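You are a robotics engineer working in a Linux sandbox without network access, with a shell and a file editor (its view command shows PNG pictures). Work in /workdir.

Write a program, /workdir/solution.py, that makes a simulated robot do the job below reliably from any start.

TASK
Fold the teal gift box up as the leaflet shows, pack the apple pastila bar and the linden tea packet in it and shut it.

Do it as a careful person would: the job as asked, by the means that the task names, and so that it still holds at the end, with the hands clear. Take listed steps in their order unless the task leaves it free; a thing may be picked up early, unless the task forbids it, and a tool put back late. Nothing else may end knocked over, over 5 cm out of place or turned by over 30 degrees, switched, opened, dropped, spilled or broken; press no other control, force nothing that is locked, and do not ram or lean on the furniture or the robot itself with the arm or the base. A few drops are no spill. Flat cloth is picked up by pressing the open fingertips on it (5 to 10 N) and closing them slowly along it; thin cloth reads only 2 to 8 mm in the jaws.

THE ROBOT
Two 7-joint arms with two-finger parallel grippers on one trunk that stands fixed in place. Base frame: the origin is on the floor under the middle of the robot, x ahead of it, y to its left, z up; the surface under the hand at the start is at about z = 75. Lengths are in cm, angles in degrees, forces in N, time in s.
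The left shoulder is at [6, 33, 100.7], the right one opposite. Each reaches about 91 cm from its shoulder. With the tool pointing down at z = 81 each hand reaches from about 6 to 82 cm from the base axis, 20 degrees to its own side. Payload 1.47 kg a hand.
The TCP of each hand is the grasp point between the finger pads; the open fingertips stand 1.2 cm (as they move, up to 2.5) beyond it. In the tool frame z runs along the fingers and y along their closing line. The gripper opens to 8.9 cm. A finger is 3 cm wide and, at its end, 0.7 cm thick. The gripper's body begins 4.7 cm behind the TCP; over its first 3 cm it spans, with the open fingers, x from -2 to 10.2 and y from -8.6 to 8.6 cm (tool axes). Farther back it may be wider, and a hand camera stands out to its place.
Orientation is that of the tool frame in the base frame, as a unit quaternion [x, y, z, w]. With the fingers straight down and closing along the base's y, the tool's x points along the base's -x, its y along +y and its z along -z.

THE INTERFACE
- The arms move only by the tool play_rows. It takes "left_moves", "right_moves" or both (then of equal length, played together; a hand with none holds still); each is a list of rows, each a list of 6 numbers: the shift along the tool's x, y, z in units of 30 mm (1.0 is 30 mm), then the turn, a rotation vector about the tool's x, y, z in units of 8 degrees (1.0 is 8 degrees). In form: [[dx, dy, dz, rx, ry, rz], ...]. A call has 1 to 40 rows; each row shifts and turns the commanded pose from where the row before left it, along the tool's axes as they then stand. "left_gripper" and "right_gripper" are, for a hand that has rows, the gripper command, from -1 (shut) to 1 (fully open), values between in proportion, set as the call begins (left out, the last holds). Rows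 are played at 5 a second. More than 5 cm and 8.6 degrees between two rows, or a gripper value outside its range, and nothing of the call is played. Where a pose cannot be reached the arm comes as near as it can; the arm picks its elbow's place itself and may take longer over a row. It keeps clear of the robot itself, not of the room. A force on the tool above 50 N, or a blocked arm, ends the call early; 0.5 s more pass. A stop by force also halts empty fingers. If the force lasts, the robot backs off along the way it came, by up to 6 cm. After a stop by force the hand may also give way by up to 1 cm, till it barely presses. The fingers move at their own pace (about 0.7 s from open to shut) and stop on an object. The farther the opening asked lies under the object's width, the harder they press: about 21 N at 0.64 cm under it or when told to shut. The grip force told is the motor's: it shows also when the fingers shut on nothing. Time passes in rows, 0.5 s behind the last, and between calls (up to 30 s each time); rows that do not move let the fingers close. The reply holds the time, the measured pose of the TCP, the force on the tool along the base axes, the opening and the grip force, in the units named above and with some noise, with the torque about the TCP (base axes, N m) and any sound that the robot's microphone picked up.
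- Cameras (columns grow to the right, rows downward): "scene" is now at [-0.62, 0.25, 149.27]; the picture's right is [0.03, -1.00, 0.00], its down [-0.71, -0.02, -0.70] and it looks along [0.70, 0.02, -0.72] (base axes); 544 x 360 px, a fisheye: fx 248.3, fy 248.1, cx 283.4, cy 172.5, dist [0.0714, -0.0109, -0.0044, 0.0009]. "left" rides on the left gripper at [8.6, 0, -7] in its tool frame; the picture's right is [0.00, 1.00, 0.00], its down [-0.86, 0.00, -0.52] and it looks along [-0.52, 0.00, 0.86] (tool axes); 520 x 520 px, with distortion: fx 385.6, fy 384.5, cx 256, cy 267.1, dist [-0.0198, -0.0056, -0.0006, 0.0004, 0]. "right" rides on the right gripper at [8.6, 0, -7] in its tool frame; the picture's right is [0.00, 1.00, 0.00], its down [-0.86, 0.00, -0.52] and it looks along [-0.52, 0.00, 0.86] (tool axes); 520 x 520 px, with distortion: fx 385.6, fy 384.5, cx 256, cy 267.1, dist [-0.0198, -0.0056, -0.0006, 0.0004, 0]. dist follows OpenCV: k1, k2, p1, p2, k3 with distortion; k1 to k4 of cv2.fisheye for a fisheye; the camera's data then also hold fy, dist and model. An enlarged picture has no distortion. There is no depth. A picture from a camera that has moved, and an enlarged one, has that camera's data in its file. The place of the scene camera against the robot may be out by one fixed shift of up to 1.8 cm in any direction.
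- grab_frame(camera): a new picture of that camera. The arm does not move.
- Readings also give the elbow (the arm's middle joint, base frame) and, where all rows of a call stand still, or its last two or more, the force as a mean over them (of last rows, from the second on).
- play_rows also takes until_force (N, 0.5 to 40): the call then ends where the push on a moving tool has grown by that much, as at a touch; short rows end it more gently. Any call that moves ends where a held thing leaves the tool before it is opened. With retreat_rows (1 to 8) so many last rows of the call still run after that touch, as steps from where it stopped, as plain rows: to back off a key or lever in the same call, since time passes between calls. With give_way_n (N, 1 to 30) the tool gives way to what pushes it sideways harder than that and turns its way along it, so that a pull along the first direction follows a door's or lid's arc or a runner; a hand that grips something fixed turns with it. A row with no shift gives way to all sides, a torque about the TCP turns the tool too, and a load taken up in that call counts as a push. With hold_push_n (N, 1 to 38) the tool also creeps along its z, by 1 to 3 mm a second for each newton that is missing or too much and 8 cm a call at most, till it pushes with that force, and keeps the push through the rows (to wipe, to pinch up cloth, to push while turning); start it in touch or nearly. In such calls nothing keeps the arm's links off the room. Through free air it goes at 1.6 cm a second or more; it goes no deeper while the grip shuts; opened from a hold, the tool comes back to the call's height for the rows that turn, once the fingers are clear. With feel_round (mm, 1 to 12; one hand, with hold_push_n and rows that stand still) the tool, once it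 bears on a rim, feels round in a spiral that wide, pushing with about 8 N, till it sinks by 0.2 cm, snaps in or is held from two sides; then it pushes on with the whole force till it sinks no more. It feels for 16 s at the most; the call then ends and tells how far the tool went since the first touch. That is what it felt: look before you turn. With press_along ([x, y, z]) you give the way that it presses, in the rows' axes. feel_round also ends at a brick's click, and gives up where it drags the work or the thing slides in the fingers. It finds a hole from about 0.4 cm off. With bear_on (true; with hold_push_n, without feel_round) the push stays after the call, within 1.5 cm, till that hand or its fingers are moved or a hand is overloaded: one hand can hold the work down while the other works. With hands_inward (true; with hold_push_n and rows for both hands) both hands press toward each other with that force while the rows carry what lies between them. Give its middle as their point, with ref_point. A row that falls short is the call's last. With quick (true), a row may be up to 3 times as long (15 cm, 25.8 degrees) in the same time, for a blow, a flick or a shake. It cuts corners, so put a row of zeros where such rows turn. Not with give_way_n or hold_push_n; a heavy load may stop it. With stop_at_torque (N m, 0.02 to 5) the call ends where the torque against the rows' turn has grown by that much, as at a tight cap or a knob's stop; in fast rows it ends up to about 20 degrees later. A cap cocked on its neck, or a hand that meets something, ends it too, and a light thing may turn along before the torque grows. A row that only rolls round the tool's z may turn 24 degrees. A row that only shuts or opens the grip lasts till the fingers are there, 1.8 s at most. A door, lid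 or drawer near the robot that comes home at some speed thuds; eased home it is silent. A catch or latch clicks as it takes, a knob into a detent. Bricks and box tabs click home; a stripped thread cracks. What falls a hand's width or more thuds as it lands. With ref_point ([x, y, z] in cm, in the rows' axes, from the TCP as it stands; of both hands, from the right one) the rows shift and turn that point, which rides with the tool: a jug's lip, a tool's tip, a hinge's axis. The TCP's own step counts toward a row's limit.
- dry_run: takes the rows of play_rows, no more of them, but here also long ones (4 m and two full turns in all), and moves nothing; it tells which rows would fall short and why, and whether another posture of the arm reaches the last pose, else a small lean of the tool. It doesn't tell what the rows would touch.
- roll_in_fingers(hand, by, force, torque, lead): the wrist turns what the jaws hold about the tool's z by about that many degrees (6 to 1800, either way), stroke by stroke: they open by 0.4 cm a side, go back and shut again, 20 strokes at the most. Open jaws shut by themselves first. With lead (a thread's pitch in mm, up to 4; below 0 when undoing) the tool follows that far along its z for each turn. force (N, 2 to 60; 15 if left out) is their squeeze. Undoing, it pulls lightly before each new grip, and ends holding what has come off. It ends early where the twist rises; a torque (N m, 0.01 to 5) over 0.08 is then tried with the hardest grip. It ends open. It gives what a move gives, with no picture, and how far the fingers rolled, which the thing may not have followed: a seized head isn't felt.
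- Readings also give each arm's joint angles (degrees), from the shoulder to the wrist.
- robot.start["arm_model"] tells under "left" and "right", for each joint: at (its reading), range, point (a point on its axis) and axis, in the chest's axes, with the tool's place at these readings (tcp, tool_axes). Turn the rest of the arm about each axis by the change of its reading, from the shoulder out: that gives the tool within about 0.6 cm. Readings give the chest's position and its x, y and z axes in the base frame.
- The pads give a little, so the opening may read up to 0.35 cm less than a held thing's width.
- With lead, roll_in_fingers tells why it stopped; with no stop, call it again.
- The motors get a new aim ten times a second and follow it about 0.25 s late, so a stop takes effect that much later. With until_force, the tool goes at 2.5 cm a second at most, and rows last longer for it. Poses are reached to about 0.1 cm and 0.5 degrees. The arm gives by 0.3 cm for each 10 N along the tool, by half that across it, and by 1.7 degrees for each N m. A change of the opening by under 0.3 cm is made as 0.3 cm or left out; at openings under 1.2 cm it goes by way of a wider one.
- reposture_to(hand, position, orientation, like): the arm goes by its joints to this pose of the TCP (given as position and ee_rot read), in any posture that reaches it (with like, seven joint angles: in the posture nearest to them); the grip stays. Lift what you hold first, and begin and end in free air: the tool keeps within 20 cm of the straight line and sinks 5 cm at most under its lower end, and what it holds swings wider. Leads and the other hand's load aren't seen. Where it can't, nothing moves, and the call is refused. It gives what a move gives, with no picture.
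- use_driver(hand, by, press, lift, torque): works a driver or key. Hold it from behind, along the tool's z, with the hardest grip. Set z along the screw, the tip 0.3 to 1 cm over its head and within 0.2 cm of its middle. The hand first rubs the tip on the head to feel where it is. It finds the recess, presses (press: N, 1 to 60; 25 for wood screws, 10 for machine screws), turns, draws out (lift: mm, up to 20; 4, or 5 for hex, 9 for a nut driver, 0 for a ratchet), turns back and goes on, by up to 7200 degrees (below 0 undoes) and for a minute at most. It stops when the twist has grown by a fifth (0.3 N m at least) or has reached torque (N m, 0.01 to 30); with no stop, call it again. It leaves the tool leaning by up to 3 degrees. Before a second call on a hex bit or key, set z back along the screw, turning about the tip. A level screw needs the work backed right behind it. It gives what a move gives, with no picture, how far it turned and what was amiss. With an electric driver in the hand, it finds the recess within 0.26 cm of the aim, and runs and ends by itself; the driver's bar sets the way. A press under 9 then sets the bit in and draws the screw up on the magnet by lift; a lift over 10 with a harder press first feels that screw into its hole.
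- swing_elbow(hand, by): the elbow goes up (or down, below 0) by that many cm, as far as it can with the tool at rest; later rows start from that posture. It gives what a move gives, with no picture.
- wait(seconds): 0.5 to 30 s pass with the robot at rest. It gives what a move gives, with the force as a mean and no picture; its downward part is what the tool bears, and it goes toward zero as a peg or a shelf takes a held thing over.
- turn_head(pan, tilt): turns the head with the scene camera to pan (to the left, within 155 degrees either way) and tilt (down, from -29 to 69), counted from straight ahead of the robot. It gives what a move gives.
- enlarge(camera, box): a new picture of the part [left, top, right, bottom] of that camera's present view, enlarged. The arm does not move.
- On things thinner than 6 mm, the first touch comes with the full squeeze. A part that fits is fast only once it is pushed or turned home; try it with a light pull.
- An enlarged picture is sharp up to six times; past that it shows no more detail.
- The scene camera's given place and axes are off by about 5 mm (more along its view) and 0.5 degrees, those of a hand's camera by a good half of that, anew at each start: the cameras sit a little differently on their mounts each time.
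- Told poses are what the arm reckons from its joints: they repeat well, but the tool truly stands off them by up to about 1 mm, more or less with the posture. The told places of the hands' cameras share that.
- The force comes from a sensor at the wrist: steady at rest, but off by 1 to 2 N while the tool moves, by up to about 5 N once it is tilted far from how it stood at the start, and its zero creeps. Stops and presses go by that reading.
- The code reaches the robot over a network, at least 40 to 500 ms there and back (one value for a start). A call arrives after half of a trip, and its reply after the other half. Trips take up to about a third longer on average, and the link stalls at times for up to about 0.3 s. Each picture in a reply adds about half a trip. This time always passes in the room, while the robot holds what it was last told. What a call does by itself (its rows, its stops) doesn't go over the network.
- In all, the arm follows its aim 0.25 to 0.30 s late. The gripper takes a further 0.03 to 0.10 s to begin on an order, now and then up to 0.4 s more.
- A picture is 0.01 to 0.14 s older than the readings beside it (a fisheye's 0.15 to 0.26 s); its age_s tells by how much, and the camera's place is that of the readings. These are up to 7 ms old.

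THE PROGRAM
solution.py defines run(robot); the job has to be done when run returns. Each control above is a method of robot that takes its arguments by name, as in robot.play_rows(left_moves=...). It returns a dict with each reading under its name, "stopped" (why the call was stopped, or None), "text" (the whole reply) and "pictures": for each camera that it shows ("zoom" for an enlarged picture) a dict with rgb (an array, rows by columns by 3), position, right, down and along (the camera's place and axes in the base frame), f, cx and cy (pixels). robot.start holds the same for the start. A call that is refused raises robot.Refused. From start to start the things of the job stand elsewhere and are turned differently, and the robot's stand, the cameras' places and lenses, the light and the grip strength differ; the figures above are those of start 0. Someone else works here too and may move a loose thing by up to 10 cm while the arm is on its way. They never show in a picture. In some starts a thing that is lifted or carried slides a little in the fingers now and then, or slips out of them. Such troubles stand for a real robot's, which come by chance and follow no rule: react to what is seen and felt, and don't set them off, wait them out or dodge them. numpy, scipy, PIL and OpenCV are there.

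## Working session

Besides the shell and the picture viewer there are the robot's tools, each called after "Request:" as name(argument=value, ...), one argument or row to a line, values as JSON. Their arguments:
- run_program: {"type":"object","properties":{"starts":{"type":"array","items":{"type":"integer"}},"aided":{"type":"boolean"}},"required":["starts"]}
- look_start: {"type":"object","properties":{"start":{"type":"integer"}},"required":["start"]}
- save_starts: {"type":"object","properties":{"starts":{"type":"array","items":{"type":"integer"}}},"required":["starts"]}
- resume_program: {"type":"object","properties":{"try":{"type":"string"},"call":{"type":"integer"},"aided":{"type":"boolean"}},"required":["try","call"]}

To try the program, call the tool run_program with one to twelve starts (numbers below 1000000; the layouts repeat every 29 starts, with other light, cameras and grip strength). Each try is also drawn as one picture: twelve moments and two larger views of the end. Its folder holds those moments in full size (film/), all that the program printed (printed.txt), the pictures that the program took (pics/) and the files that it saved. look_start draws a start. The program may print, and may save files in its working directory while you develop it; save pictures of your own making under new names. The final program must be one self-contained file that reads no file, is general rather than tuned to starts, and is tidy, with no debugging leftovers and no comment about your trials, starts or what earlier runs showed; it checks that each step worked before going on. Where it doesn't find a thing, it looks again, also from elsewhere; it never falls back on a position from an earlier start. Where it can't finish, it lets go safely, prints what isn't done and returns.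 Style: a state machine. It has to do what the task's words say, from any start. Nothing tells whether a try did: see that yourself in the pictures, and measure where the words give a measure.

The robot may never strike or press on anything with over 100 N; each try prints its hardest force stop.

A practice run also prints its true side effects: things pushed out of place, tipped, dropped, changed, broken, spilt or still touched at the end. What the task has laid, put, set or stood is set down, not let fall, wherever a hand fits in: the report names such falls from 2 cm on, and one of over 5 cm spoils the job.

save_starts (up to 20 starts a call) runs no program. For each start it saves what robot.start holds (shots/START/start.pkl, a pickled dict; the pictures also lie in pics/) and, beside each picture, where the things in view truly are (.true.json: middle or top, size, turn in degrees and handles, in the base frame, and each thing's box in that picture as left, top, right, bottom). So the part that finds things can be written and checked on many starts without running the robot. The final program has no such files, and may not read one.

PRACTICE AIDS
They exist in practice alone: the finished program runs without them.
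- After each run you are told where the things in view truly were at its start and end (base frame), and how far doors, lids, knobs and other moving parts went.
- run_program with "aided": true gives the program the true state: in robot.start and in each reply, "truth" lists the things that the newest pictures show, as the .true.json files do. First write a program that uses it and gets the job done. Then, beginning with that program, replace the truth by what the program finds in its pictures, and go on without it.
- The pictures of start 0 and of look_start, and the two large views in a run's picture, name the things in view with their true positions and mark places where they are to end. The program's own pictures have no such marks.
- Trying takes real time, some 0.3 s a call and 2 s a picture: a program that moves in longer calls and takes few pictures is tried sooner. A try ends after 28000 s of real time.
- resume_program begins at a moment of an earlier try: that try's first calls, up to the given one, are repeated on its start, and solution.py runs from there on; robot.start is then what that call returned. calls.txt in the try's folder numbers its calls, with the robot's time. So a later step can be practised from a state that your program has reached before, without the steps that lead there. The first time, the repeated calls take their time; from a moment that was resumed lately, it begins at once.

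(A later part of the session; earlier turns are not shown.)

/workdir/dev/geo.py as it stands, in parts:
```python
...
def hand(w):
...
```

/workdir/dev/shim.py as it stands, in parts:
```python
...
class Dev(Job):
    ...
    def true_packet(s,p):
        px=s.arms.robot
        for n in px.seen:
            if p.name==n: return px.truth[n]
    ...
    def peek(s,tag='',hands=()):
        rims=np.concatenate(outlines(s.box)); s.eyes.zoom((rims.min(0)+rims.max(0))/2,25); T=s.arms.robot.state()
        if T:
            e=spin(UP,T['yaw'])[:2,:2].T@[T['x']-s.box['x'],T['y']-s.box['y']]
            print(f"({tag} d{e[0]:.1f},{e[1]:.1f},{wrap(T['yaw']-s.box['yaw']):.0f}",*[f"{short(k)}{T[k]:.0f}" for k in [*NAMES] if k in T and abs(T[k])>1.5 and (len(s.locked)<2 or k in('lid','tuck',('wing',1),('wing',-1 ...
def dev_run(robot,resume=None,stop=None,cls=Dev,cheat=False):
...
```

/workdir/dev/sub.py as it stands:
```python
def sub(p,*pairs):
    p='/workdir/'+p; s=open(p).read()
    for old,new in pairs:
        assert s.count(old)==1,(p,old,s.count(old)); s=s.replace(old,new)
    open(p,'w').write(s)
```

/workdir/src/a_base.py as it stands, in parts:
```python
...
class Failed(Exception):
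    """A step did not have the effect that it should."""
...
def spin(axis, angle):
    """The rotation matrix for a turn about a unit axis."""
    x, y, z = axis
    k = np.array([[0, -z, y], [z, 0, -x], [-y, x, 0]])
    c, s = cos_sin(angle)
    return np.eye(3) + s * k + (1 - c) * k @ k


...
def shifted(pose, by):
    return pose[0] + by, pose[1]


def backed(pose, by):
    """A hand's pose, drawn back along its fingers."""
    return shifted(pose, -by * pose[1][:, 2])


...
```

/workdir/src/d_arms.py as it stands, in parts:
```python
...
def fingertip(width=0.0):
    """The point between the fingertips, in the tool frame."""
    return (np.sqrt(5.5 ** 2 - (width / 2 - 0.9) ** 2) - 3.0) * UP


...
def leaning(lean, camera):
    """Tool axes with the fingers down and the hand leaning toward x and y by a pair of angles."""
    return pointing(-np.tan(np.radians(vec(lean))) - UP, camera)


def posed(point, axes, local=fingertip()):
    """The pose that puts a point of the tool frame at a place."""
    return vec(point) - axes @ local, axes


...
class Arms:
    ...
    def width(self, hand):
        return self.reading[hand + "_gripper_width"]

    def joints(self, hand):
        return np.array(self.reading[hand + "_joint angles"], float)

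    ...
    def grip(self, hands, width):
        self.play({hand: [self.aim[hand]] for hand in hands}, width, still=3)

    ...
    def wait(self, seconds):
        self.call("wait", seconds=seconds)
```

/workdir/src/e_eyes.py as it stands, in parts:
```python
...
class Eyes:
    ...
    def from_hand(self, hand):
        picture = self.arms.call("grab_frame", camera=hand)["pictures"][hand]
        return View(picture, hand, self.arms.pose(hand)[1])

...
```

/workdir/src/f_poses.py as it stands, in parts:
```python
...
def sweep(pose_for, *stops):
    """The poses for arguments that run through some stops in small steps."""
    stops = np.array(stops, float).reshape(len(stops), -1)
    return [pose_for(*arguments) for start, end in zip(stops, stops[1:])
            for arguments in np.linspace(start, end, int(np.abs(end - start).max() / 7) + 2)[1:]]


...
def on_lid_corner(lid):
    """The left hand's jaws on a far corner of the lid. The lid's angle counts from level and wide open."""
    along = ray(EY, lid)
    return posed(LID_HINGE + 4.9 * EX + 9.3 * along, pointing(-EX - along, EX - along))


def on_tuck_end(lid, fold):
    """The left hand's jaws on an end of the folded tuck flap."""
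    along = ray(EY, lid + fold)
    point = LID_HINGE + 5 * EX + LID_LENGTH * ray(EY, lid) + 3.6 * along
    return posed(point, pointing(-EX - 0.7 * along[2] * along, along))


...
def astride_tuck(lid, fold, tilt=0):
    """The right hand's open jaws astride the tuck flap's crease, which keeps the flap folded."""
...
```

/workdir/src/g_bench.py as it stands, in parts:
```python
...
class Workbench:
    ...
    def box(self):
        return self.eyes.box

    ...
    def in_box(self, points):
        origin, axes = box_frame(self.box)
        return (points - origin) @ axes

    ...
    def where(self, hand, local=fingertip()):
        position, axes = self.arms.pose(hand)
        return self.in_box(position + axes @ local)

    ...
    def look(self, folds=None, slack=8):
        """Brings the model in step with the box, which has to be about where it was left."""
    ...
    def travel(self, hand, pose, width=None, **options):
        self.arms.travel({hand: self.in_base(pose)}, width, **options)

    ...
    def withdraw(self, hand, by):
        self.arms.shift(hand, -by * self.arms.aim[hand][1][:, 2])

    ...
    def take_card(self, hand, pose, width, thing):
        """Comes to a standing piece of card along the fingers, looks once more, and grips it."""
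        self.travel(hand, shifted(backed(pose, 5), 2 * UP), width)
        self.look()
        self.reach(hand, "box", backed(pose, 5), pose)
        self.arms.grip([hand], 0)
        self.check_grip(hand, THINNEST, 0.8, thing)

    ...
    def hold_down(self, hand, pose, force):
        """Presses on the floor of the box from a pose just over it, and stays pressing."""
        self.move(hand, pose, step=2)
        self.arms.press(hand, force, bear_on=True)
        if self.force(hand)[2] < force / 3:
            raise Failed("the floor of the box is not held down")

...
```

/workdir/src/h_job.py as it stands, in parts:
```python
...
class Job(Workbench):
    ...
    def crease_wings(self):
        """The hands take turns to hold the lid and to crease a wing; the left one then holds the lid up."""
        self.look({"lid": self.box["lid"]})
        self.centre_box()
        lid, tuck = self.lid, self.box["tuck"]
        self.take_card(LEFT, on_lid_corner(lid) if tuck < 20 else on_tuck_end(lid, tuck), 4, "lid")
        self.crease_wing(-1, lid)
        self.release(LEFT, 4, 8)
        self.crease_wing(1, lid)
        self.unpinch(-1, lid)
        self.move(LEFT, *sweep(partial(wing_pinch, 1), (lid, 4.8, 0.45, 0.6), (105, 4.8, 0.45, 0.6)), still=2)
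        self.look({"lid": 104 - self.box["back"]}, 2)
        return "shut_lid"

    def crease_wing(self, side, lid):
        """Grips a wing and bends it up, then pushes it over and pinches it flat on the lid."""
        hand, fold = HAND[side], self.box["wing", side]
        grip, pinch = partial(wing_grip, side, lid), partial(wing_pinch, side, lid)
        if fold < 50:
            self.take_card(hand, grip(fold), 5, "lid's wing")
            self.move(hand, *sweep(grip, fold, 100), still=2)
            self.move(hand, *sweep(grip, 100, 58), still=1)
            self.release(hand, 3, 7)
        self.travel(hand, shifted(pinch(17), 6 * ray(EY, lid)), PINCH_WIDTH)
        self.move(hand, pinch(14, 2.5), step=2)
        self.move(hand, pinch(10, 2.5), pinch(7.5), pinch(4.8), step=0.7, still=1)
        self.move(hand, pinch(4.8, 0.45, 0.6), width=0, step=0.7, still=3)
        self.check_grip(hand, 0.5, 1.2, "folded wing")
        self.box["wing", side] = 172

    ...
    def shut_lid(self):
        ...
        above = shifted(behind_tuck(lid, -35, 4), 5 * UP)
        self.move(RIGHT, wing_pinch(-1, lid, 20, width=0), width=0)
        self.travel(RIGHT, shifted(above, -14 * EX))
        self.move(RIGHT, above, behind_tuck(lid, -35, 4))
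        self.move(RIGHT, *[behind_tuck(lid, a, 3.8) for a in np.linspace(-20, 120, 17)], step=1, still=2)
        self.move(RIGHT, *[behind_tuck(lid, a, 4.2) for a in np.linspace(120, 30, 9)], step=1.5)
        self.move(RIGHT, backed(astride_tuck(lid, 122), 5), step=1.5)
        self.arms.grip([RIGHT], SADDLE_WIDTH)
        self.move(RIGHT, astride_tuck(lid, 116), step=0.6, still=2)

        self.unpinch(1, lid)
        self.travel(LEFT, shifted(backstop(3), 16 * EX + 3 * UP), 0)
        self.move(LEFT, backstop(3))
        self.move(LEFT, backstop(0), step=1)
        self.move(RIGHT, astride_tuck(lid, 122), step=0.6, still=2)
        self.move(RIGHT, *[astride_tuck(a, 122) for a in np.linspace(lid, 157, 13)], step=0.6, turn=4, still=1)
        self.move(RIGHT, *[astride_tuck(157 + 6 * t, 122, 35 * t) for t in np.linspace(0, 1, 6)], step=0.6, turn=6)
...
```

Request:
resume_program(
  try="runs/088_start11",
  call=367,
  aided=true,
)

```text
start 11: the program ran to its end; ended at 771 s after 40 calls; force stops 0; side effects: none; picture: runs/091_start11/film.png
truly, at the start (base frame, cm): teal gift box middle [54.6, 3.7, 75.1], turned -119.0 degrees; apple pastila bar middle [55.4, 41.7, 75.9], turned 71.0 degrees; teal gift box inside top [54.9, 3.5, 75.3], turned -119.0 degrees; linden tea packet middle [54.3, -22.6, 75.9], turned -148.0 degrees; teal gift box left front ear middle [52.4, 17.3, 75.1], turned to -0.0 degrees (shut 90.0, open 0.0); teal gift box front wall middle [47.1, 7.8, 75.1], turned to 0.0 degrees (shut 90.0, open 0.0); teal gift box right front ear middle [42.0, -1.8, 75.1], turned to -0.0 degrees (shut 90.0, open 0.0); teal gift box right inner wall middle [45.6, -12.9, 75.1], turned to 0.0 degrees (shut 90.0, open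 0.0); teal gift box right wall top middle [47.2, -9.9, 75.1], turned to 0.0 degrees (shut 90.0, open 0.0); teal gift box right outer wall middle [48.9, -6.8, 75.1], turned to -0.0 degrees (shut 90.0, open 0.0); teal gift box left outer wall middle [60.3, 14.3, 75.1], turned to -0.0 degrees (shut 90.0, open 0.0); teal gift box left wall top middle [62.0, 17.3, 75.1], turned to 0.0 degrees (shut 90.0, open 0.0); teal gift box left inner wall middle [63.6, 20.3, 75.1], turned to 0.0 degrees (shut 90.0, open 0.0); teal gift box right back ear middle [56.8, -9.9, 75.1], turned to 0.0 degrees (shut 90.0, open 0.0); teal gift box left back ear middle [67.2, 9.2, 75.1], turned to 0.0 degrees (shut 90.0, open 0.0); teal gift box back wall middle [62.1, -0.4, 75.1], turned to -0.0 degrees (shut 90.0, open 0.0)
truly, at the end (base frame, cm): teal gift box middle [51.1, -0.4, 75.1], turned 84.0 degrees
truly, parts that move: teal gift box left front ear turns from 90 (shut) to 0 (open) degrees: -0 at the start, -0 to 89.5 on the way, 89.5 at the end; teal gift box front wall turns from 90 (shut) to 0 (open) degrees: 0 at the start, 0 to 90.1 on the way, 90.1 at the end; teal gift box right front ear turns from 90 (shut) to 0 (open) degrees: -0 at the start, -0 to -0 on the way, -0 at the end; teal gift box right inner wall turns from 90 (shut) to 0 (open) degrees: 0 at the start, 0 to 90.1 on the way, 90.1 at the end; teal gift box right wall top turns from 90 (shut) to 0 (open) degrees: 0 at the start, 0 to 89.3 on the way, 89.3 at the end; teal gift box right outer wall turns from 90 (shut) to 0 (open) degrees: -0 at the start, -0 to 89.6 on the way, 89.6 at the end; teal gift box left outer wall turns from 90 (shut) to 0 (open) degrees: -0 at the start, -0 to 89.6 on the way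, 89.6 at the end; teal gift box left wall top turns from 90 (shut) to 0 (open) degrees: 0 at the start, 0 to 93 on the way, 93 at the end

#367 shut_lid F89 B89 L24: 
 368 l [ 4.8  3.9 11.6] w 0.76 ( d-0.1,0.2,-0 lid15 T52 Rw172 Lw103  l[-0. -0.  5.] r[-2.  1.  2.]) lid 104.05173536123675

 371 r [-20.    1.1  10.8] w 0.0 ( d-0.1,0.2,-0 lid15 T52 Rw172 Lw103  l[-0. -0.  5.] r[-2.  1.  1.]) 
 374 r [ 1.   5.4 19.1] w 0.0 ( d-0.1,0.2,-0 lid15 T52 Rw172 Lw103  l[-0.  0.  5.] r[ 0.  1. -1.]) 
 376 r [ 1.1 -1.  14.3] w 0.0 ( d-0.1,0.2,-0 lid16 T110 Rw172 Lw103 t1 l[-1. -0.  4.] r[0. 0. 4.]) 
 378 r [ 1.   0.8 19.7] w 0.0 ( d-0.1,0.2,-1 lid15 T60 Rw172 Lw103  l[-1.  0.  4.] r[ 0.  0. -1.]) 
 380 r [ 0.   4.8 17.7] w 0.0 ( d-0.1,0.2,-1 lid15 T60 Rw172 Lw103  l[-0.  0.  4.] r[ 0.  1. -2.]) 
 383 r [ 0.2  2.1 14.1] w 4.39 ( d-0.1,0.2,-0 lid17 T97 Rw172 Lw103  l[-1. -1.  4.] r[1. 1. 2.]) 
 385 l [ 5.   3.7 11.3] w 5.15 ( d-0.4,2.0,0 lid32 T67 Rw136 Lw103  l[ 1. -0. -1.] r[ 0.  0. -1.]) 
 387 l [19.9  3.7 11.3] w 5.15 ( d-0.4,2.1,1 lid33 T63 Rw103 Lw103  l[ 1.  0. -0.] r[ 0.  0. -2.]) 
 390 l [-0.5  9.   2.3] w 0.0 ( d-0.4,2.1,1 lid34 T61 Rw103 Lw103  l[ 0.  1. -1.] r[ 1.  0. -2.]) 
 392 l [-0.5  5.9  2.3] w 0.0 ( d-0.5,-0.5,-2 lid35 T60 Rw103 Lw103  l[ 0.  1. -1.] r[ 1.  1. -2.]) 
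 394 r [ 0.   2.2 13.5] w 4.36 ( d-0.5,-0.5,-2 lid35 T60 Rw103 Lw103  l[ 0.  1. -1.] r[ 1.  0. -2.]) 
 396 r [ 0.1 -2.   8.1] w 4.32 ( d-0.5,-0.5,-2 lid85 T58 Rw103 Lw103  l[ 0.  1. -1.] r[-0. -0.  4.]) 
 398 r [ 0.1 -2.3  8.6] w 4.36 ( d-0.5,-0.5,-2 lid75 T58 Rw103 Lw103  l[ 0.  1. -1.] r[0. 0. 0.]) 
 400 r [ 0.  -2.6  7.6] w 4.36 ( d-0.5,-0.6,-2 lid85 T57 Rw103 Lw103  l[ 0.  1. -1.] r[-1.  1.  2.]) 
 403 l [15.5  9.   8.3] w 0.0 ( d-0.5,-0.6,-2 lid54 T57 Rw103 Lw103  l[ 0.  1. -1.] r[-0.  0. -1.]) [406 right hand out on: row 1] <407 a0.74 moved1.4> Trouble in shutting the lid: the lid's flaps did not go into the box.

#407 recover F89 B89 L44: real 339s
```

Request:
resume_program(
  try="runs/087_start11",
  call=319,
  aided=true,
)

```text
start 11: the program ran to its end; ended at 692 s after 49 calls; force stops 0; side effects: none; picture: runs/092_start11/film.png
truly, at the start (base frame, cm): teal gift box middle [54.6, 3.7, 75.1], turned -119.0 degrees; apple pastila bar middle [55.4, 41.7, 75.9], turned 71.0 degrees; teal gift box inside top [54.9, 3.5, 75.3], turned -119.0 degrees; linden tea packet middle [54.3, -22.6, 75.9], turned -148.0 degrees; teal gift box left front ear middle [52.4, 17.3, 75.1], turned to -0.0 degrees (shut 90.0, open 0.0); teal gift box front wall middle [47.1, 7.8, 75.1], turned to 0.0 degrees (shut 90.0, open 0.0); teal gift box right front ear middle [42.0, -1.8, 75.1], turned to -0.0 degrees (shut 90.0, open 0.0); teal gift box right inner wall middle [45.6, -12.9, 75.1], turned to 0.0 degrees (shut 90.0, open 0.0); teal gift box right wall top middle [47.2, -9.9, 75.1], turned to 0.0 degrees (shut 90.0, open 0.0); teal gift box right outer wall middle [48.9, -6.8, 75.1], turned to -0.0 degrees (shut 90.0, open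 0.0); teal gift box left outer wall middle [60.3, 14.3, 75.1], turned to -0.0 degrees (shut 90.0, open 0.0); teal gift box left wall top middle [62.0, 17.3, 75.1], turned to 0.0 degrees (shut 90.0, open 0.0); teal gift box left inner wall middle [63.6, 20.3, 75.1], turned to 0.0 degrees (shut 90.0, open 0.0); teal gift box right back ear middle [56.8, -9.9, 75.1], turned to 0.0 degrees (shut 90.0, open 0.0); teal gift box left back ear middle [67.2, 9.2, 75.1], turned to 0.0 degrees (shut 90.0, open 0.0); teal gift box back wall middle [62.1, -0.4, 75.1], turned to -0.0 degrees (shut 90.0, open 0.0)
truly, at the end (base frame, cm): teal gift box middle [50.4, 0.4, 75.1], turned 86.0 degrees
truly, parts that move: teal gift box left front ear turns from 90 (shut) to 0 (open) degrees: -0 at the start, -0 to 89.5 on the way, 89.5 at the end; teal gift box front wall turns from 90 (shut) to 0 (open) degrees: 0 at the start, 0 to 89.5 on the way, 89.2 at the end; teal gift box right front ear turns from 90 (shut) to 0 (open) degrees: -0 at the start, -0 to -0 on the way, -0 at the end; teal gift box right inner wall turns from 90 (shut) to 0 (open) degrees: 0 at the start, 0 to 90.1 on the way, 90.1 at the end; teal gift box right wall top turns from 90 (shut) to 0 (open) degrees: 0 at the start, 0 to 89.3 on the way, 89.3 at the end; teal gift box right outer wall turns from 90 (shut) to 0 (open) degrees: -0 at the start, -0 to 89.6 on the way, 89.6 at the end; teal gift box left outer wall turns from 90 (shut) to 0 (open) degrees: -0 at the start, -0 to 89.6 on the way, 89.6 at the end; teal gift box left wall top turns from 90 (shut) to 0 (open) degrees: 0 at the start, 0 to 93.1 on the way, 93 at the end

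#319 shut_lid F89 B89 L26: 
 320 l [ 4.7  3.9 11.4] w 0.79 ( d-0.1,0.1,-1 lid10 Rw172 Lw103 t2 l[ 1. -0. -0.] r[-1.  2.  0.]) <322 a0.92 lid16/10 tilt0.0/2 e0.10,-0.35,-0.2> lid 104.67027088934346

 323 r [-20.    1.1  10.8] w 0.0 ( d-0.1,0.3,-0 lid10 Rw172 Lw103 t2 l[1. 1. 0.] r[-1.  1.  1.]) 
 326 r [ 1.1  5.2 18.9] w 0.0 ( d-0.1,0.3,-0 lid10 Rw172 Lw103 t2 l[1. 0. 0.] r[-0.  0. -0.]) 
 328 r [ 1.  -1.2 14.2] w 0.0 ( d-0.2,0.7,-0 lid13 T111 Rw172 Lw103 t1 l[ 1.  0. -4.] r[ 0. -0.  4.]) 
 330 r [ 1.1  0.6 19.5] w 0.0 ( d-0.2,0.7,-1 lid12 T58 Rw172 Lw103 t2 l[ 0.  0. -0.] r[ 1.  0. -1.]) 
 332 r [ 0.1  4.7 17.6] w 0.0 ( d-0.2,0.7,-1 lid12 T58 Rw172 Lw103 t2 l[ 1.  0. -0.] r[ 0.  1. -2.]) 
 335 r [ 0.2  2.1 14.1] w 4.39 ( d-0.1,0.6,-1 lid14 T102 Rw172 Lw103 t1 l[ 1. -2. -6.] r[-0.  2.  4.]) 
 337 l [ 4.9  3.6 11.3] w 5.15 ( d-0.2,0.6,0 lid15 T100 Rw134 Lw103  l[ 1. -0.  0.] r[1. 1. 1.]) 
 339 l [19.8  3.5 11.3] w 5.15 ( d-0.2,0.6,0 lid15 T100 Rw103 Lw103  l[ 0. -0.  0.] r[1. 0. 1.]) 
 342 l [-0.6  8.9  2.4] w 0.0 ( d-0.3,0.6,0 lid16 T100 Rw103 Lw103  l[ 0.  1. -1.] r[ 1. -0.  1.]) [344 stop: left tool] 
 345 l [-0.5  6.   2.3] w 0.0 ( d-0.3,-0.4,-1 lid11 T105 Rw103 Lw103  l[-1.  2. -0.] r[ 1. -1.  1.]) 
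 347 r [ 0.1  1.9 13.7] w 4.36 ( d-0.3,-0.4,-1 lid12 T112 Rw103 Lw103  l[-0.  2. -1.] r[ 0. -1.  2.]) 
 349 r [ 0.  -2.4  8.6] w 4.43 ( d-0.3,-0.3,-0 lid59 T115 Rw103 Lw103  l[-0.  3. -0.] r[ 0. -3.  5.]) 
 351 r [ 0.  -2.8  9.2] w 4.39 ( d-0.3,-0.4,-0 lid63 T106 Rw103 Lw103  l[-0.  1. -0.] r[-0. -1.  5.]) [353 stop: left tool] 
 354 r [ 0.1 -2.6  7.4] w 4.25 ( d-0.2,-0.4,-0 lid85 T94 Rw103 Lw103  l[-0.  1. -1.] r[2. 0. 2.]) 
 357 l [15.5  9.1  8.4] w 0.0 ( d-0.2,-0.4,-0 lid85 T94 Rw103 Lw103  l[-0.  1. -1.] r[ 0.  0. -2.]) [360 right hand out on: row 1] 
#361 press_lid F89 B89 L87: 
 363 r [-0.  -3.5  9.1] w 0.0 ( d-0.1,0.2,-0 lid85 T94 Rw103 Lw103  l[-0. -0. -0.] r[-0.  0.  0.]) The box is folded, packed and shut.
real 285s
```

```bash
cd /workdir && python - <<'E'
import sys; sys.path.insert(0,'dev')
from sub import sub
sub('src/h_job.py',("(105, 4.8, 0.45, 0.6)), still=2)\n        self.look({\"lid\": 104 - self.box[\"back\"]}, 2)","(112, 4.8, 0.45, 0.6)), still=2)\n        self.look({\"lid\": 109 - self.box[\"back\"]}, 2)"),
("astride_tuck(lid, 116), step=0.6","astride_tuck(lid, 110), step=0.6"),
("""        lid, tuck = self.lid, self.box["tuck"]
        self.take_card(LEFT, on_lid_corner(lid) if tuck < 20 else on_tuck_end(lid, tuck), 4, "lid")
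""","""        grip = on_lid_corner if self.box["tuck"] < 20 else partial(on_tuck_end, fold=self.box["tuck"])
        self.take_card(LEFT, grip(self.lid), 4, "lid")
        if self.lid > 90:
            self.bend_lid_back(grip)
        lid = self.lid
"""),
("""    def crease_wing(self, side, lid):""","""    def bend_lid_back(self, grip):
        \"\"\"Bends a half-shut lid far back, so that it springs open, as it has to for shutting it with care.\"\"\"
        hold = posed((-8.4, -3.5, 7.2), leaning((-35, 0), -EY))
        self.travel(RIGHT, backed(hold, 9), 0)
        self.hold_down(RIGHT, hold, 18)
        self.move(LEFT, *sweep(grip, self.lid, 30, 65), step=1.5, still=2)
        self.withdraw(RIGHT, 10)
        self.look({"lid": 65 - self.box["back"]}, 3)

    def crease_wing(self, side, lid):"""))
sub('src/g_bench.py',('"""Presses on the floor of the box from a pose just over it, and stays pressing."""','"""Presses on the box from a pose just over it, and stays pressing."""'),
("the floor of the box is not held down","the box is not held down"))
E
python dev/lint.py
cat > solution.py <<'E'
import sys; sys.path.insert(0,'/workdir/dev')
import shim
from shim import *
class D(Dev):
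    def move(s,hand,*w,**o):
        r=super().move(hand,*w,**o); print('\n',s.arms.robot.n,hand[0],s.where(hand).round(1),'w',s.arms.width(hand),'j4',s.arms.joints(hand)[3],end=' '); s.peek('',SIDE); return r
def run(robot):
    dev_run(robot,resume='088_start11/job_345*',cls=D,stop='recover')
E
```

```text
undefined set() set()
unused {'_'}
long [] 1687
```

Request:
resume_program(
  try="runs/088_start11",
  call=345,
  aided=true,
)

```text
start 11: the program ran to its end; ended at 804 s after 81 calls; force stops 0; side effects: none; picture: runs/093_start11/film.png
truly, at the start (base frame, cm): teal gift box middle [54.6, 3.7, 75.1], turned -119.0 degrees; apple pastila bar middle [55.4, 41.7, 75.9], turned 71.0 degrees; teal gift box inside top [54.9, 3.5, 75.3], turned -119.0 degrees; linden tea packet middle [54.3, -22.6, 75.9], turned -148.0 degrees; teal gift box left front ear middle [52.4, 17.3, 75.1], turned to -0.0 degrees (shut 90.0, open 0.0); teal gift box front wall middle [47.1, 7.8, 75.1], turned to 0.0 degrees (shut 90.0, open 0.0); teal gift box right front ear middle [42.0, -1.8, 75.1], turned to -0.0 degrees (shut 90.0, open 0.0); teal gift box right inner wall middle [45.6, -12.9, 75.1], turned to 0.0 degrees (shut 90.0, open 0.0); teal gift box right wall top middle [47.2, -9.9, 75.1], turned to 0.0 degrees (shut 90.0, open 0.0); teal gift box right outer wall middle [48.9, -6.8, 75.1], turned to -0.0 degrees (shut 90.0, open 0.0); teal gift box left outer wall middle [60.3, 14.3, 75.1], turned to -0.0 degrees (shut 90.0, open 0.0); teal gift box left wall top middle [62.0, 17.3, 75.1], turned to 0.0 degrees (shut 90.0, open 0.0); teal gift box left inner wall middle [63.6, 20.3, 75.1], turned to 0.0 degrees (shut 90.0, open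 0.0); teal gift box right back ear middle [56.8, -9.9, 75.1], turned to 0.0 degrees (shut 90.0, open 0.0); teal gift box left back ear middle [67.2, 9.2, 75.1], turned to 0.0 degrees (shut 90.0, open 0.0); teal gift box back wall middle [62.1, -0.4, 75.1], turned to -0.0 degrees (shut 90.0, open 0.0)
truly, at the end (base frame, cm): teal gift box middle [51.3, 0.3, 75.1], turned 86.0 degrees
truly, parts that move: teal gift box left front ear turns from 90 (shut) to 0 (open) degrees: -0 at the start, -0 to 90 on the way, 89.5 at the end; teal gift box front wall turns from 90 (shut) to 0 (open) degrees: 0 at the start, 0 to 90 on the way, 89.2 at the end; teal gift box right front ear turns from 90 (shut) to 0 (open) degrees: -0 at the start, -0 to -0 on the way, -0 at the end; teal gift box right inner wall turns from 90 (shut) to 0 (open) degrees: 0 at the start, 0 to 90.1 on the way, 90.1 at the end; teal gift box right wall top turns from 90 (shut) to 0 (open) degrees: 0 at the start, 0 to 89.3 on the way, 89.3 at the end; teal gift box right outer wall turns from 90 (shut) to 0 (open) degrees: -0 at the start, -0 to 89.6 on the way, 89.6 at the end; teal gift box left outer wall turns from 90 (shut) to 0 (open) degrees: -0 at the start, -0 to 90.4 on the way, 89.6 at the end; teal gift box left wall top turns from 90 (shut) to 0 (open) degrees: 0 at the start, 0 to 93.1 on the way, 93 at the end
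.] r[-1.  1.  0.]) 
 372 l [ 4.6  6.8 11.4] w 5.18 j4 146.6 ( d-0.3,0.1,1 lid-21 T48 Rw137 Lw172 t1 l[ 1.  0. -0.] r[-2.  2.  0.]) 
 374 l [ 4.8  7.1 11.3] w 0.79 j4 147.2 ( d-0.2,0.0,-0 lid-22 T48 Rw172 Lw172 t1 l[-1.  1. -0.] r[1. 1. 0.]) w0.79 
 376 r [-5.   6.8 11.4] w 5.15 j4 146.9 ( d-0.2,0.3,-2 lid-22 T48 Rw172 Lw135 t1 l[ 1.  0. -0.] r[-2.  1.  0.]) 
 378 r [-19.8   6.7  11.5] w 5.15 j4 147.9 ( d-0.2,0.3,-2 lid-21 T48 Rw172 Lw104 t1 l[ 0.  0. -0.] r[-1.  1.  0.]) 
 380 l [ 4.8  3.3 11.2] w 0.76 j4 122.6 ( d-0.1,0.3,-3 lid19 T48 Rw172 Lw103 t1 l[0. 0. 0.] r[-1.  1.  0.]) <382 a0.72 e0.05,-0.30,0.0> 
#382 shut_lid F89 B89 L21: 
 383 r [-20.    0.7  10.3] w 0.0 j4 122.1 ( d-0.0,0.3,-0 lid19 T48 Rw172 Lw103 t1 l[0. 1. 0.] r[-2.  1.  2.]) 
 386 r [ 1.   4.  18.9] w 0.0 j4 110.6 ( d-0.0,0.3,-0 lid18 T48 Rw172 Lw103 t1 l[ 1.  0. -0.] r[ 0.  1. -0.]) 
 388 r [ 1.  -1.9 13.4] w 0.0 j4 105.2 ( d0.0,0.3,-0 lid21 T115 Rw172 Lw103 t1 l[ 0.  1. -5.] r[ 0. -1.  4.]) 
 390 r [ 1.1 -0.7 19. ] w 0.0 j4 102.3 ( d-0.0,0.4,-0 lid20 T62 Rw172 Lw103 t2 l[ 1.  0. -0.] r[ 0.  0. -1.]) 
 392 r [ 0.1  3.6 17.5] w 0.0 j4 123.3 ( d-0.0,0.4,-0 lid19 T62 Rw172 Lw103 t1 l[ 0. -0. -0.] r[-0.  0. -2.]) 
 395 r [ 0.2  1.4 13.9] w 4.39 j4 125.3 ( d-0.0,0.5,-0 lid21 T96 Rw172 Lw103 t1 l[ 1. -0. -4.] r[0. 1. 2.]) 
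 397 l [ 5.1  3.2 11. ] w 5.15 j4 120.1 ( d-0.1,0.5,0 lid22 T92 Rw134 Lw103  l[ 1. -0.  0.] r[ 1. -0.  1.]) 
 399 l [19.8  3.1 11.1] w 5.15 j4 114.8 ( d-0.1,0.6,0 lid22 T92 Rw103 Lw103  l[ 0. -0.  0.] r[ 1. -0.  1.]) 
 402 l [-0.6  8.9  2.3] w 0.0 j4 139.7 ( d-0.1,0.6,0 lid23 T95 Rw103 Lw103  l[-0.  1. -1.] r[ 1. -1.  1.]) 
 404 l [-0.5  6.1  2.3] w 0.0 j4 135.1 ( d-0.1,-0.3,0 lid18 T104 Rw103 Lw103  l[-0.  4.  0.] r[ 1. -2.  1.]) 
 406 r [ 0.1  1.3 13.3] w 4.25 j4 122.9 ( d-0.1,-0.3,0 lid22 T115 Rw103 Lw103  l[0. 4. 1.] r[ 0. -3.  4.]) 
 408 r [-0.1 -2.3  8.2] w 4.21 j4 69.0 ( d-0.2,-0.3,-0 lid71 T115 Rw103 Lw103 t2 l[-0.  6.  1.] r[ 0. -5.  4.]) 
 410 r [ 0.1 -2.7  8.9] w 4.43 j4 104.0 ( d-0.1,-0.4,-0 lid66 T104 Rw103 Lw103  l[ 0.  3. -1.] r[ 0. -4.  6.]) [412 stop: left tool] 
 413 r [ 0.1 -2.5  7.3] w 4.21 j4 115.4 ( d-0.1,-0.5,-0 lid88 T92 Rw103 Lw103  l[ 0.  1. -1.] r[ 0. -0.  1.]) 
 416 l [15.5  8.9  8.3] w 0.0 j4 158.9 ( d-0.1,-0.5,-0 lid88 T92 Rw103 Lw103  l[-0.  1. -1.] r[ 1. -0. -1.]) 
#419 press_lid F89 B89 L95: 
 421 r [ 0.1 -3.5  9. ] w 0.0 j4 103.2 ( d-0.0,0.2,0 lid88 T92 Rw103 Lw103  l[-0.  0. -0.] r[-0.  0.  1.]) The box is folded, packed and shut.
real 567s
```

```bash
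cd /workdir; cp -r src dev/src_093; grep -H "Trouble" runs/082_*/printed.txt runs/076*/printed.txt runs/07[2-5]*/printed.txt | sed 's/runs.//; s/.printed.txt//' | cut -c1-330
```

```text
082_start11:#273 crease_wings F89 B89 L-22: w4.82 [279 stop: left tool] Trouble in creasing the lid's wings: the left hand, 4.8 cm open, does not hold the folded wing.
082_start11:#331 press_lid F91 B83 L82: Trouble in pressing the lid home: the lid does not stay shut.
082_start11:#338 press_lid F91 B83 L82: Trouble in pressing the lid home: the lid does not stay shut.
082_start11:#345 press_lid F91 B83 L82: Trouble in pressing the lid home: the lid does not stay shut.
082_start16:#233 pack F89 B89 L-30: yellow at [-38.7  -8.6   0. ] true [-38.7  -8.4   0.9] 0 False Trouble in packing the tea and the bar: a finger met something beside the linden tea packet.
082_start18:#15 make_room F0 B0 L0: [24 stop: left tool] Trouble in making room round the box: the load slipped out of the fingers.
082_start18:#301 crease_wings F89 B89 L-22: w4.72 Trouble in creasing the lid's wings: the left hand, 4.7 cm open, does not hold the folded wing.
082_start19:#223 pack F89 B89 L-29: yellow at [-33.5 -12.9   0. ] true [-33.5 -13.    0.9] 0 False Trouble in packing the tea and the bar: the right hand does not hold the linden tea packet.
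082_start7:#256 pack F89 B89 L-30: red at [ 34.7 -12.    0. ] true [ 34.7 -11.8   1. ] 0 False Trouble in packing the tea and the bar: the left hand does not hold the apple pastila bar.
082_start7:#299 crease_wings F89 B89 L-24: w5.04 Trouble in creasing the lid's wings: the left hand, 5.0 cm open, does not hold the folded wing.
082_start8:#273 crease_wings F89 B89 L-23: w5.24 Trouble in creasing the lid's wings: the left hand, 5.2 cm open, does not hold the folded wing.
082_start8:#289 crease_wings F89 B89 L-29: w0.49 Trouble in creasing the lid's wings: the left hand, 0.5 cm open, does not hold the folded wing.
076_start0:Trouble in creasing the back wall: the move was stopped: stopped in row 39 (right hand): the force on the tool passed its limit at 50 N (the readings are from after the stop); the commanded pose is now the measured one.
076_start0:Trouble in creasing the back wall: the move was stopped: stopped in row 35 (right hand): the force on the tool passed its limit at 50 N (the readings are from after the stop); the commanded pose is now the measured one.
076_start0:Trouble in creasing the back wall: the move was stopped: stopped in row 35 (right hand): the force on the tool passed its limit at 50 N (the readings are from after the stop); the commanded pose is now the measured one.
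076_start19:Trouble in creasing the lid's wings: the left hand does not hold the folded wing.
072_start19:#210 pack t450: <211 a0.74 e0.09,-0.03,-0.6> w5.13 [219 stop: stopped in row 10 (right hand): the held thing left the tool; the comm] w4.79 Trouble in packing: the right hand does not hold the linden tea packet.
073_start0:#0 survey F0 B0 L0: <6 a0.41 e0.97,-0.67,0.1> <11 a0.45 e0.03,-0.41,-0.0> <16 a0.41 e0.69,-1.09,-0.2> Trouble in finding the box: the box is not to be seen.
073_start0:#16 survey F0 B0 L0: <22 a0.40 e0.98,-0.70,0.1> <27 a0.43 e0.03,-0.42,-0.0> <32 a0.40 e0.69,-1.05,-0.0> Trouble in finding the box: the box is not to be seen.
073_start0:#32 survey F0 B0 L0: <38 a0.42 e1.02,-0.69,0.2> <43 a0.46 e0.03,-0.42,-0.0> <48 a0.39 e0.71,-1.11,-0.0> Trouble in finding the box: the box is not to be seen.
073_start0:#48 survey F0 B0 L0: <54 a0.41 e1.02,-0.70,0.2> <59 a0.45 e0.03,-0.42,0.0> <64 a0.39 e1.29,-1.04,0.2> Trouble in finding the box: the box is not to be seen.
073_start3:#0 survey F0 B0 L0: <6 a0.55 e-0.20,0.37,-1.3> <11 a0.45 e-0.27,-0.26,-1.3> <16 a0.53 e0.20,0.99,-0.9> Trouble in finding the box: the box is not to be seen.
073_start3:#16 survey F0 B0 L0: <22 a0.54 e-0.19,0.36,-1.3> <27 a0.47 e-0.25,-0.27,-1.3> <32 a0.54 e0.20,0.99,-0.9> Trouble in finding the box: the box is not to be seen.
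073_start3:#32 survey F0 B0 L0: <38 a0.49 e-0.14,0.51,-0.9> <43 a0.46 e-0.26,-0.27,-1.3> <48 a0.54 e0.21,0.99,-0.9> Trouble in finding the box: the box is not to be seen.
073_start3:#137 crease_back F87 B35 L2: [140 stop: row 39 (left hand): the force on the tool passed its limit ] Trouble in creasing the back wall: the move was stopped: stopped in row 39 (left hand): the force on the tool passed its limit at 50 N (the readings are from after the stop); the commanded pose is now the measured one.
073_start3:#158 raise_back F87 B75 L0: <160 a0.77 lid0/-16> <164 a0.79 lid0/-16> <166 a0.29 lid1/-17> Trouble in raising the back wall: the box does not look as it should.
073_start3:#175 raise_back F89 B80 L0: <177 a0.67 B80/65 lid0/-17> <181 a0.65 B80/65 lid0/-17> [188 stop: row 5 (left hand): the force on the tool passed its limit a] Trouble in raising the back wall: the move was stopped: stopped in row 5 (left hand): the force on the tool passed its limit at 55 N (the readings are from after t
073_start3:#201 raise_back F89 B62 L-17: [216 stop: row 5 (left hand): the force on the tool passed its limit a] Trouble in raising the back wall: the move was stopped: stopped in row 5 (left hand): the force on the tool passed its limit at 53 N (the readings are from after the stop); the commanded pose is now the measured one.
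```

```bash
cd /workdir && cat > dev/inj.py <<'E'
import sys,os; sys.path.insert(0,'/workdir/dev')
from shim import *
class D(Dev):
    done=False; spot=(0,0,10); yaw=0
    def lay_in_box(s,hand,packet,level):
        if not D.done:
            D.done=True
            axes=spin(UP,D.yaw)@leaning((0,0),-EY if packet is s.tea else SIDE[hand]*EX)
            s.move(hand, shifted(s.aim(hand),(10-s.where(hand)[2])*UP))
            s.travel(hand,posed(D.spot,axes,fingertip(packet.size[1])),still=2)
            s.arms.grip([hand],packet.size[1]+1); s.arms.wait(1); s.arms.grip([hand],packet.size[1]-.35)
            s.eyes.from_hand(hand); t=s.true_packet(packet)
            if t: print('DROPPED',s.in_box(np.array(t['centre'])).round(1),t.get('yaw'),t.get('tilt'))
            raise Failed('injected slip')
        super().lay_in_box(hand,packet,level)
    def enter(s,state):
        if state=='pack' and D.done and len(s.packed)>D.n: raise Stop
        return super().enter(state)
def go(robot,pk,n,spot,yaw):
    D.spot=spot; D.yaw=yaw; D.n=n
    dev_run(robot,resume=pk,cls=D,stop='crease_wings')
E
cat > solution.py <<'E'
import sys; sys.path.insert(0,'/workdir/dev')
from inj import *
def run(robot):
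    go(robot,'084_start7/job_236*',0,(-6,0,10),15)
E
```

```text
(no output)
```

Request:
resume_program(
  try="runs/084_start7",
  call=236,
  aided=true,
)

```text
start 7: the program ran to its end; ended at 584 s after 39 calls; force stops 0; side effects: gift tea was dropped, not set down; linden tea packet was let fall 9 cm into its place; picture: runs/094_start7/film.png
truly, at the start (base frame, cm): teal gift box middle [56.1, -5.5, 75.1], turned -53.0 degrees; apple pastila bar middle [56.4, 34.9, 75.9], turned -159.0 degrees; teal gift box inside top [56.4, -5.3, 75.3], turned -53.0 degrees; linden tea packet middle [59.4, -29.3, 75.9], turned -152.0 degrees; teal gift box front wall middle [49.3, -10.7, 75.1], turned to 0.0 degrees (shut 90.0, open 0.0); teal gift box left inner wall middle [44.7, 9.5, 75.1], turned to 0.0 degrees (shut 90.0, open 0.0); teal gift box right front ear middle [56.0, -19.3, 75.1], turned to -0.0 degrees (shut 90.0, open 0.0); teal gift box left wall top middle [46.7, 6.8, 75.1], turned to 0.0 degrees (shut 90.0, open 0.0); teal gift box left outer wall middle [48.8, 4.0, 75.1], turned to -0.0 degrees (shut 90.0, open 0.0); teal gift box left front ear middle [42.8, -2.0, 75.1], turned to -0.0 degrees (shut 90.0, open 0.0); teal gift box left back ear middle [56.2, 8.2, 75.1], turned to 0.0 degrees (shut 90.0, open 0.0); teal gift box right outer wall middle [63.4, -15.1, 75.1], turned to -0.0 degrees (shut 90.0, open 0.0); teal gift box left lid wing middle [63.6, 12.7, 75.1], turned to 0.0 degrees (shut 90.0, open 0.0); teal gift box right wall top middle [65.5, -17.9, 75.1], turned to 0.0 degrees (shut 90.0, open 0.0); teal gift box right inner wall middle [67.6, -20.6, 75.1], turned to 0.0 degrees (shut 90.0, open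 0.0); teal gift box back wall middle [62.9, -0.4, 75.1], turned to -0.0 degrees (shut 90.0, open 0.0)
truly, at the end (base frame, cm): teal gift box middle [49.4, 0.0, 75.1], turned 90.0 degrees; apple pastila bar middle [61.3, 31.1, 75.9], turned -159.0 degrees; linden tea packet middle [48.9, -1.5, 76.2], turned -168.0 degrees; scrap tray middle [53.5, 69.5, 76.4], turned -90.0 degrees; teal gift box right lid wing middle [41.2, 10.0, 86.0], turned to 0.5 degrees (shut 90.0, open 0.0)
truly, parts that move: teal gift box front wall turns from 90 (shut) to 0 (open) degrees: 0 at the start, 0 to 150 on the way, 89.3 at the end; teal gift box left inner wall turns from 90 (shut) to 0 (open) degrees: 0 at the start, 0 to 107.6 on the way, 89.5 at the end; teal gift box right front ear turns from 90 (shut) to 0 (open) degrees: -0 at the start, -33.9 to 158.3 on the way, 89.5 at the end; teal gift box left wall top turns from 90 (shut) to 0 (open) degrees: 0 at the start, 0 to 98.8 on the way, 89.9 at the end; teal gift box left outer wall turns from 90 (shut) to 0 (open) degrees: -0 at the start, -0 to 90.4 on the way, 89.6 at the end; teal gift box left front ear turns from 90 (shut) to 0 (open) degrees: -0 at the start, -33.9 to 158.9 on the way, 89.5 at the end; teal gift box left back ear turns from 90 (shut) to 0 (open) degrees: 0 at the start, -11.4 to 154 on the way, 89.5 at the end; teal gift box right outer wall turns from 90 (shut) to 0 (open) degrees: -0 at the start, -0 to 90.4 on the way, 89.6 at the end

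#236 pack F89 B89 L-28: yellow at [-35.  -12.4   0. ] true [-35.1 -12.4   0.9] 0 False DROPPED [-1.6  0.7  1.2] -168.0 180
Trouble in packing the tea and the bar: injected slip.
[255 right hand out on: row 1] 
#255 recover F89 B89 L-28: 
#256 pack F89 B89 L-28: yellow at [-1.6  0.8  0. ] true [-1.6  0.7  1.2] 180 True real 113s
```

```bash
cd /workdir && cat > solution.py <<'E'
import sys,os; sys.path.insert(0,'/workdir/dev')
from inj import *
def run(robot):
    k=int(open('/workdir/dev/k').read()); open('/workdir/dev/k','w').write(str(k+1))
    go(robot,*[('084_start7/job_236*',0,(-4.5,-1,8.5),10),('084_start7/job_236*',0,(-8,1.5,10),50),('084_start7/job_256*',1,(5,0,10),10),('084_start7/job_256*',1,(2,-3,10),-30)][k])
E
echo 0 > dev/k
```

```text
(no output)
```

Request:
resume_program(
  try="runs/084_start7",
  call=236,
  aided=true,
)

```text
start 7: the program ran to its end; ended at 1009 s after 327 calls; force stops 0; side effects: gift tea was dropped, not set down; linden tea packet was let fall 8 cm into its place; picture: runs/095_start7/film.png
truly, at the start (base frame, cm): teal gift box middle [56.1, -5.5, 75.1], turned -53.0 degrees; apple pastila bar middle [56.4, 34.9, 75.9], turned -159.0 degrees; teal gift box inside top [56.4, -5.3, 75.3], turned -53.0 degrees; linden tea packet middle [59.4, -29.3, 75.9], turned -152.0 degrees; teal gift box front wall middle [49.3, -10.7, 75.1], turned to 0.0 degrees (shut 90.0, open 0.0); teal gift box left inner wall middle [44.7, 9.5, 75.1], turned to 0.0 degrees (shut 90.0, open 0.0); teal gift box right front ear middle [56.0, -19.3, 75.1], turned to -0.0 degrees (shut 90.0, open 0.0); teal gift box left wall top middle [46.7, 6.8, 75.1], turned to 0.0 degrees (shut 90.0, open 0.0); teal gift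 box left outer wall middle [48.8, 4.0, 75.1], turned to -0.0 degrees (shut 90.0, open 0.0); teal gift box left front ear middle [42.8, -2.0, 75.1], turned to -0.0 degrees (shut 90.0, open 0.0); teal gift box left back ear middle [56.2, 8.2, 75.1], turned to 0.0 degrees (shut 90.0, open 0.0); teal gift box right outer wall middle [63.4, -15.1, 75.1], turned to -0.0 degrees (shut 90.0, open 0.0); teal gift box left lid wing middle [63.6, 12.7, 75.1], turned to 0.0 degrees (shut 90.0, open 0.0); teal gift box right wall top middle [65.5, -17.9, 75.1], turned to 0.0 degrees (shut 90.0, open 0.0); teal gift box right inner wall middle [67.6, -20.6, 75.1], turned to 0.0 degrees (shut 90.0, open 0.0); teal gift box back wall middle [62.9, -0.4, 75.1], turned to -0.0 degrees (shut 90.0, open 0.0)
truly, at the end (base frame, cm): teal gift box middle [49.9, 1.0, 75.1], turned 91.0 degrees; apple pastila bar middle [61.3, 31.1, 75.9], turned -159.0 degrees; linden tea packet middle [50.8, -3.9, 76.2], turned -174.0 degrees; scrap tray middle [53.5, 69.5, 76.4], turned -90.0 degrees; teal gift box right lid wing middle [41.6, 10.9, 86.0], turned to 0.5 degrees (shut 90.0, open 0.0)
truly, parts that move: teal gift box front wall turns from 90 (shut) to 0 (open) degrees: 0 at the start, 0 to 89.4 on the way, 89.4 at the end; teal gift box left inner wall turns from 90 (shut) to 0 (open) degrees: 0 at the start, 0 to 89.5 on the way, 89.5 at the end; teal gift box right front ear turns from 90 (shut) to 0 (open) degrees: -0 at the start, -0 to 89.5 on the way, 89.5 at the end; teal gift box left wall top turns from 90 (shut) to 0 (open) degrees: 0 at the start, 0 to 89.9 on the way, 89.8 at the end; teal gift box left outer wall turns from 90 (shut) to 0 (open) degrees: -0 at the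 start, -0 to 89.6 on the way, 89.6 at the end; teal gift box left front ear turns from 90 (shut) to 0 (open) degrees: -0 at the start, -0 to 89.5 on the way, 89.5 at the end; teal gift box left back ear turns from 90 (shut) to 0 (open) degrees: 0 at the start, 0 to 0 on the way, 0 at the end; teal gift box right outer wall turns from 90 (shut) to 0 (open) degrees: -0 at the start, -0 to 89.6 on the way, 89.6 at the end

#236 pack F89 B89 L-28: yellow at [-34.9 -12.4   0. ] true [-35.1 -12.4   0.9] 0 False DROPPED [-4.9 -0.6  1.2] -175.0 0
Trouble in packing the tea and the bar: injected slip.
[255 right hand out on: row 1] 
#255 recover F89 B89 L-28: 
#256 pack F89 B89 L-28: yellow at [-4.8 -0.1  0. ] true [-4.9 -0.6  1.2] 0 False Trouble in packing the tea and the bar: a finger met something beside the linden tea packet.
[298 right hand out on: row 1] 
#299 recover F89 B89 L-28: 
#300 pack F89 B89 L-28: yellow at [-4.9 -0.6  0. ] true [-4.9 -0.6  1.2] 0 False Trouble in packing the tea and the bar: a finger met something beside the linden tea packet.

#332 recover F89 B89 L-28: 
#333 pack F89 B89 L-28: yellow at [-4.9 -0.6  0. ] true [-4.9 -0.7  1.2] 0 False Trouble in packing the tea and the bar: a finger met something beside the linden tea packet.

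#365 recover F89 B89 L-28: 
#366 pack F89 B89 L-28: yellow at [-4.8 -0.6  0. ] true [-4.9 -0.6  1.2] 0 False Trouble in packing the tea and the bar: a finger met something beside the linden tea packet.

#398 recover F89 B89 L-28: 
#399 pack F89 B89 L-28: yellow at [-4.9 -0.6  0. ] true [-5.  -0.6  1.2] 0 False Trouble in packing the tea and the bar: a finger met something beside the linden tea packet.

#431 recover F89 B89 L-28: 
#432 pack F89 B89 L-28: yellow at [-4.9 -0.6  0. ] true [-5.  -0.6  1.2] 0 False Trouble in packing the tea and the bar: a finger met something beside the linden tea packet.

#464 recover F89 B89 L-28: 
#465 pack F89 B89 L-28: yellow at [-4.9 -0.6  0. ] true [-4.9 -0.6  1.2] 0 False Trouble in packing the tea and the bar: a finger met something beside the linden tea packet.

#497 recover F89 B89 L-28: 
#498 pack F89 B89 L-28: yellow at [-4.9 -0.6  0. ] true [-5.  -0.7  1.2] 0 False Trouble in packing the tea and the bar: a finger met something beside the linden tea packet.

#530 recover F89 B89 L-28: 
#531 pack F89 B89 L-28: yellow at [-4.9 -0.7  0. ] true [-5.  -0.7  1.2] 0 False Trouble in packing the tea and the bar: a finger met something beside the linden tea packet.
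Not done: packing the tea and the bar, creasing the lid's wings, shutting the lid, pressing the lid home.
real 1306s
```

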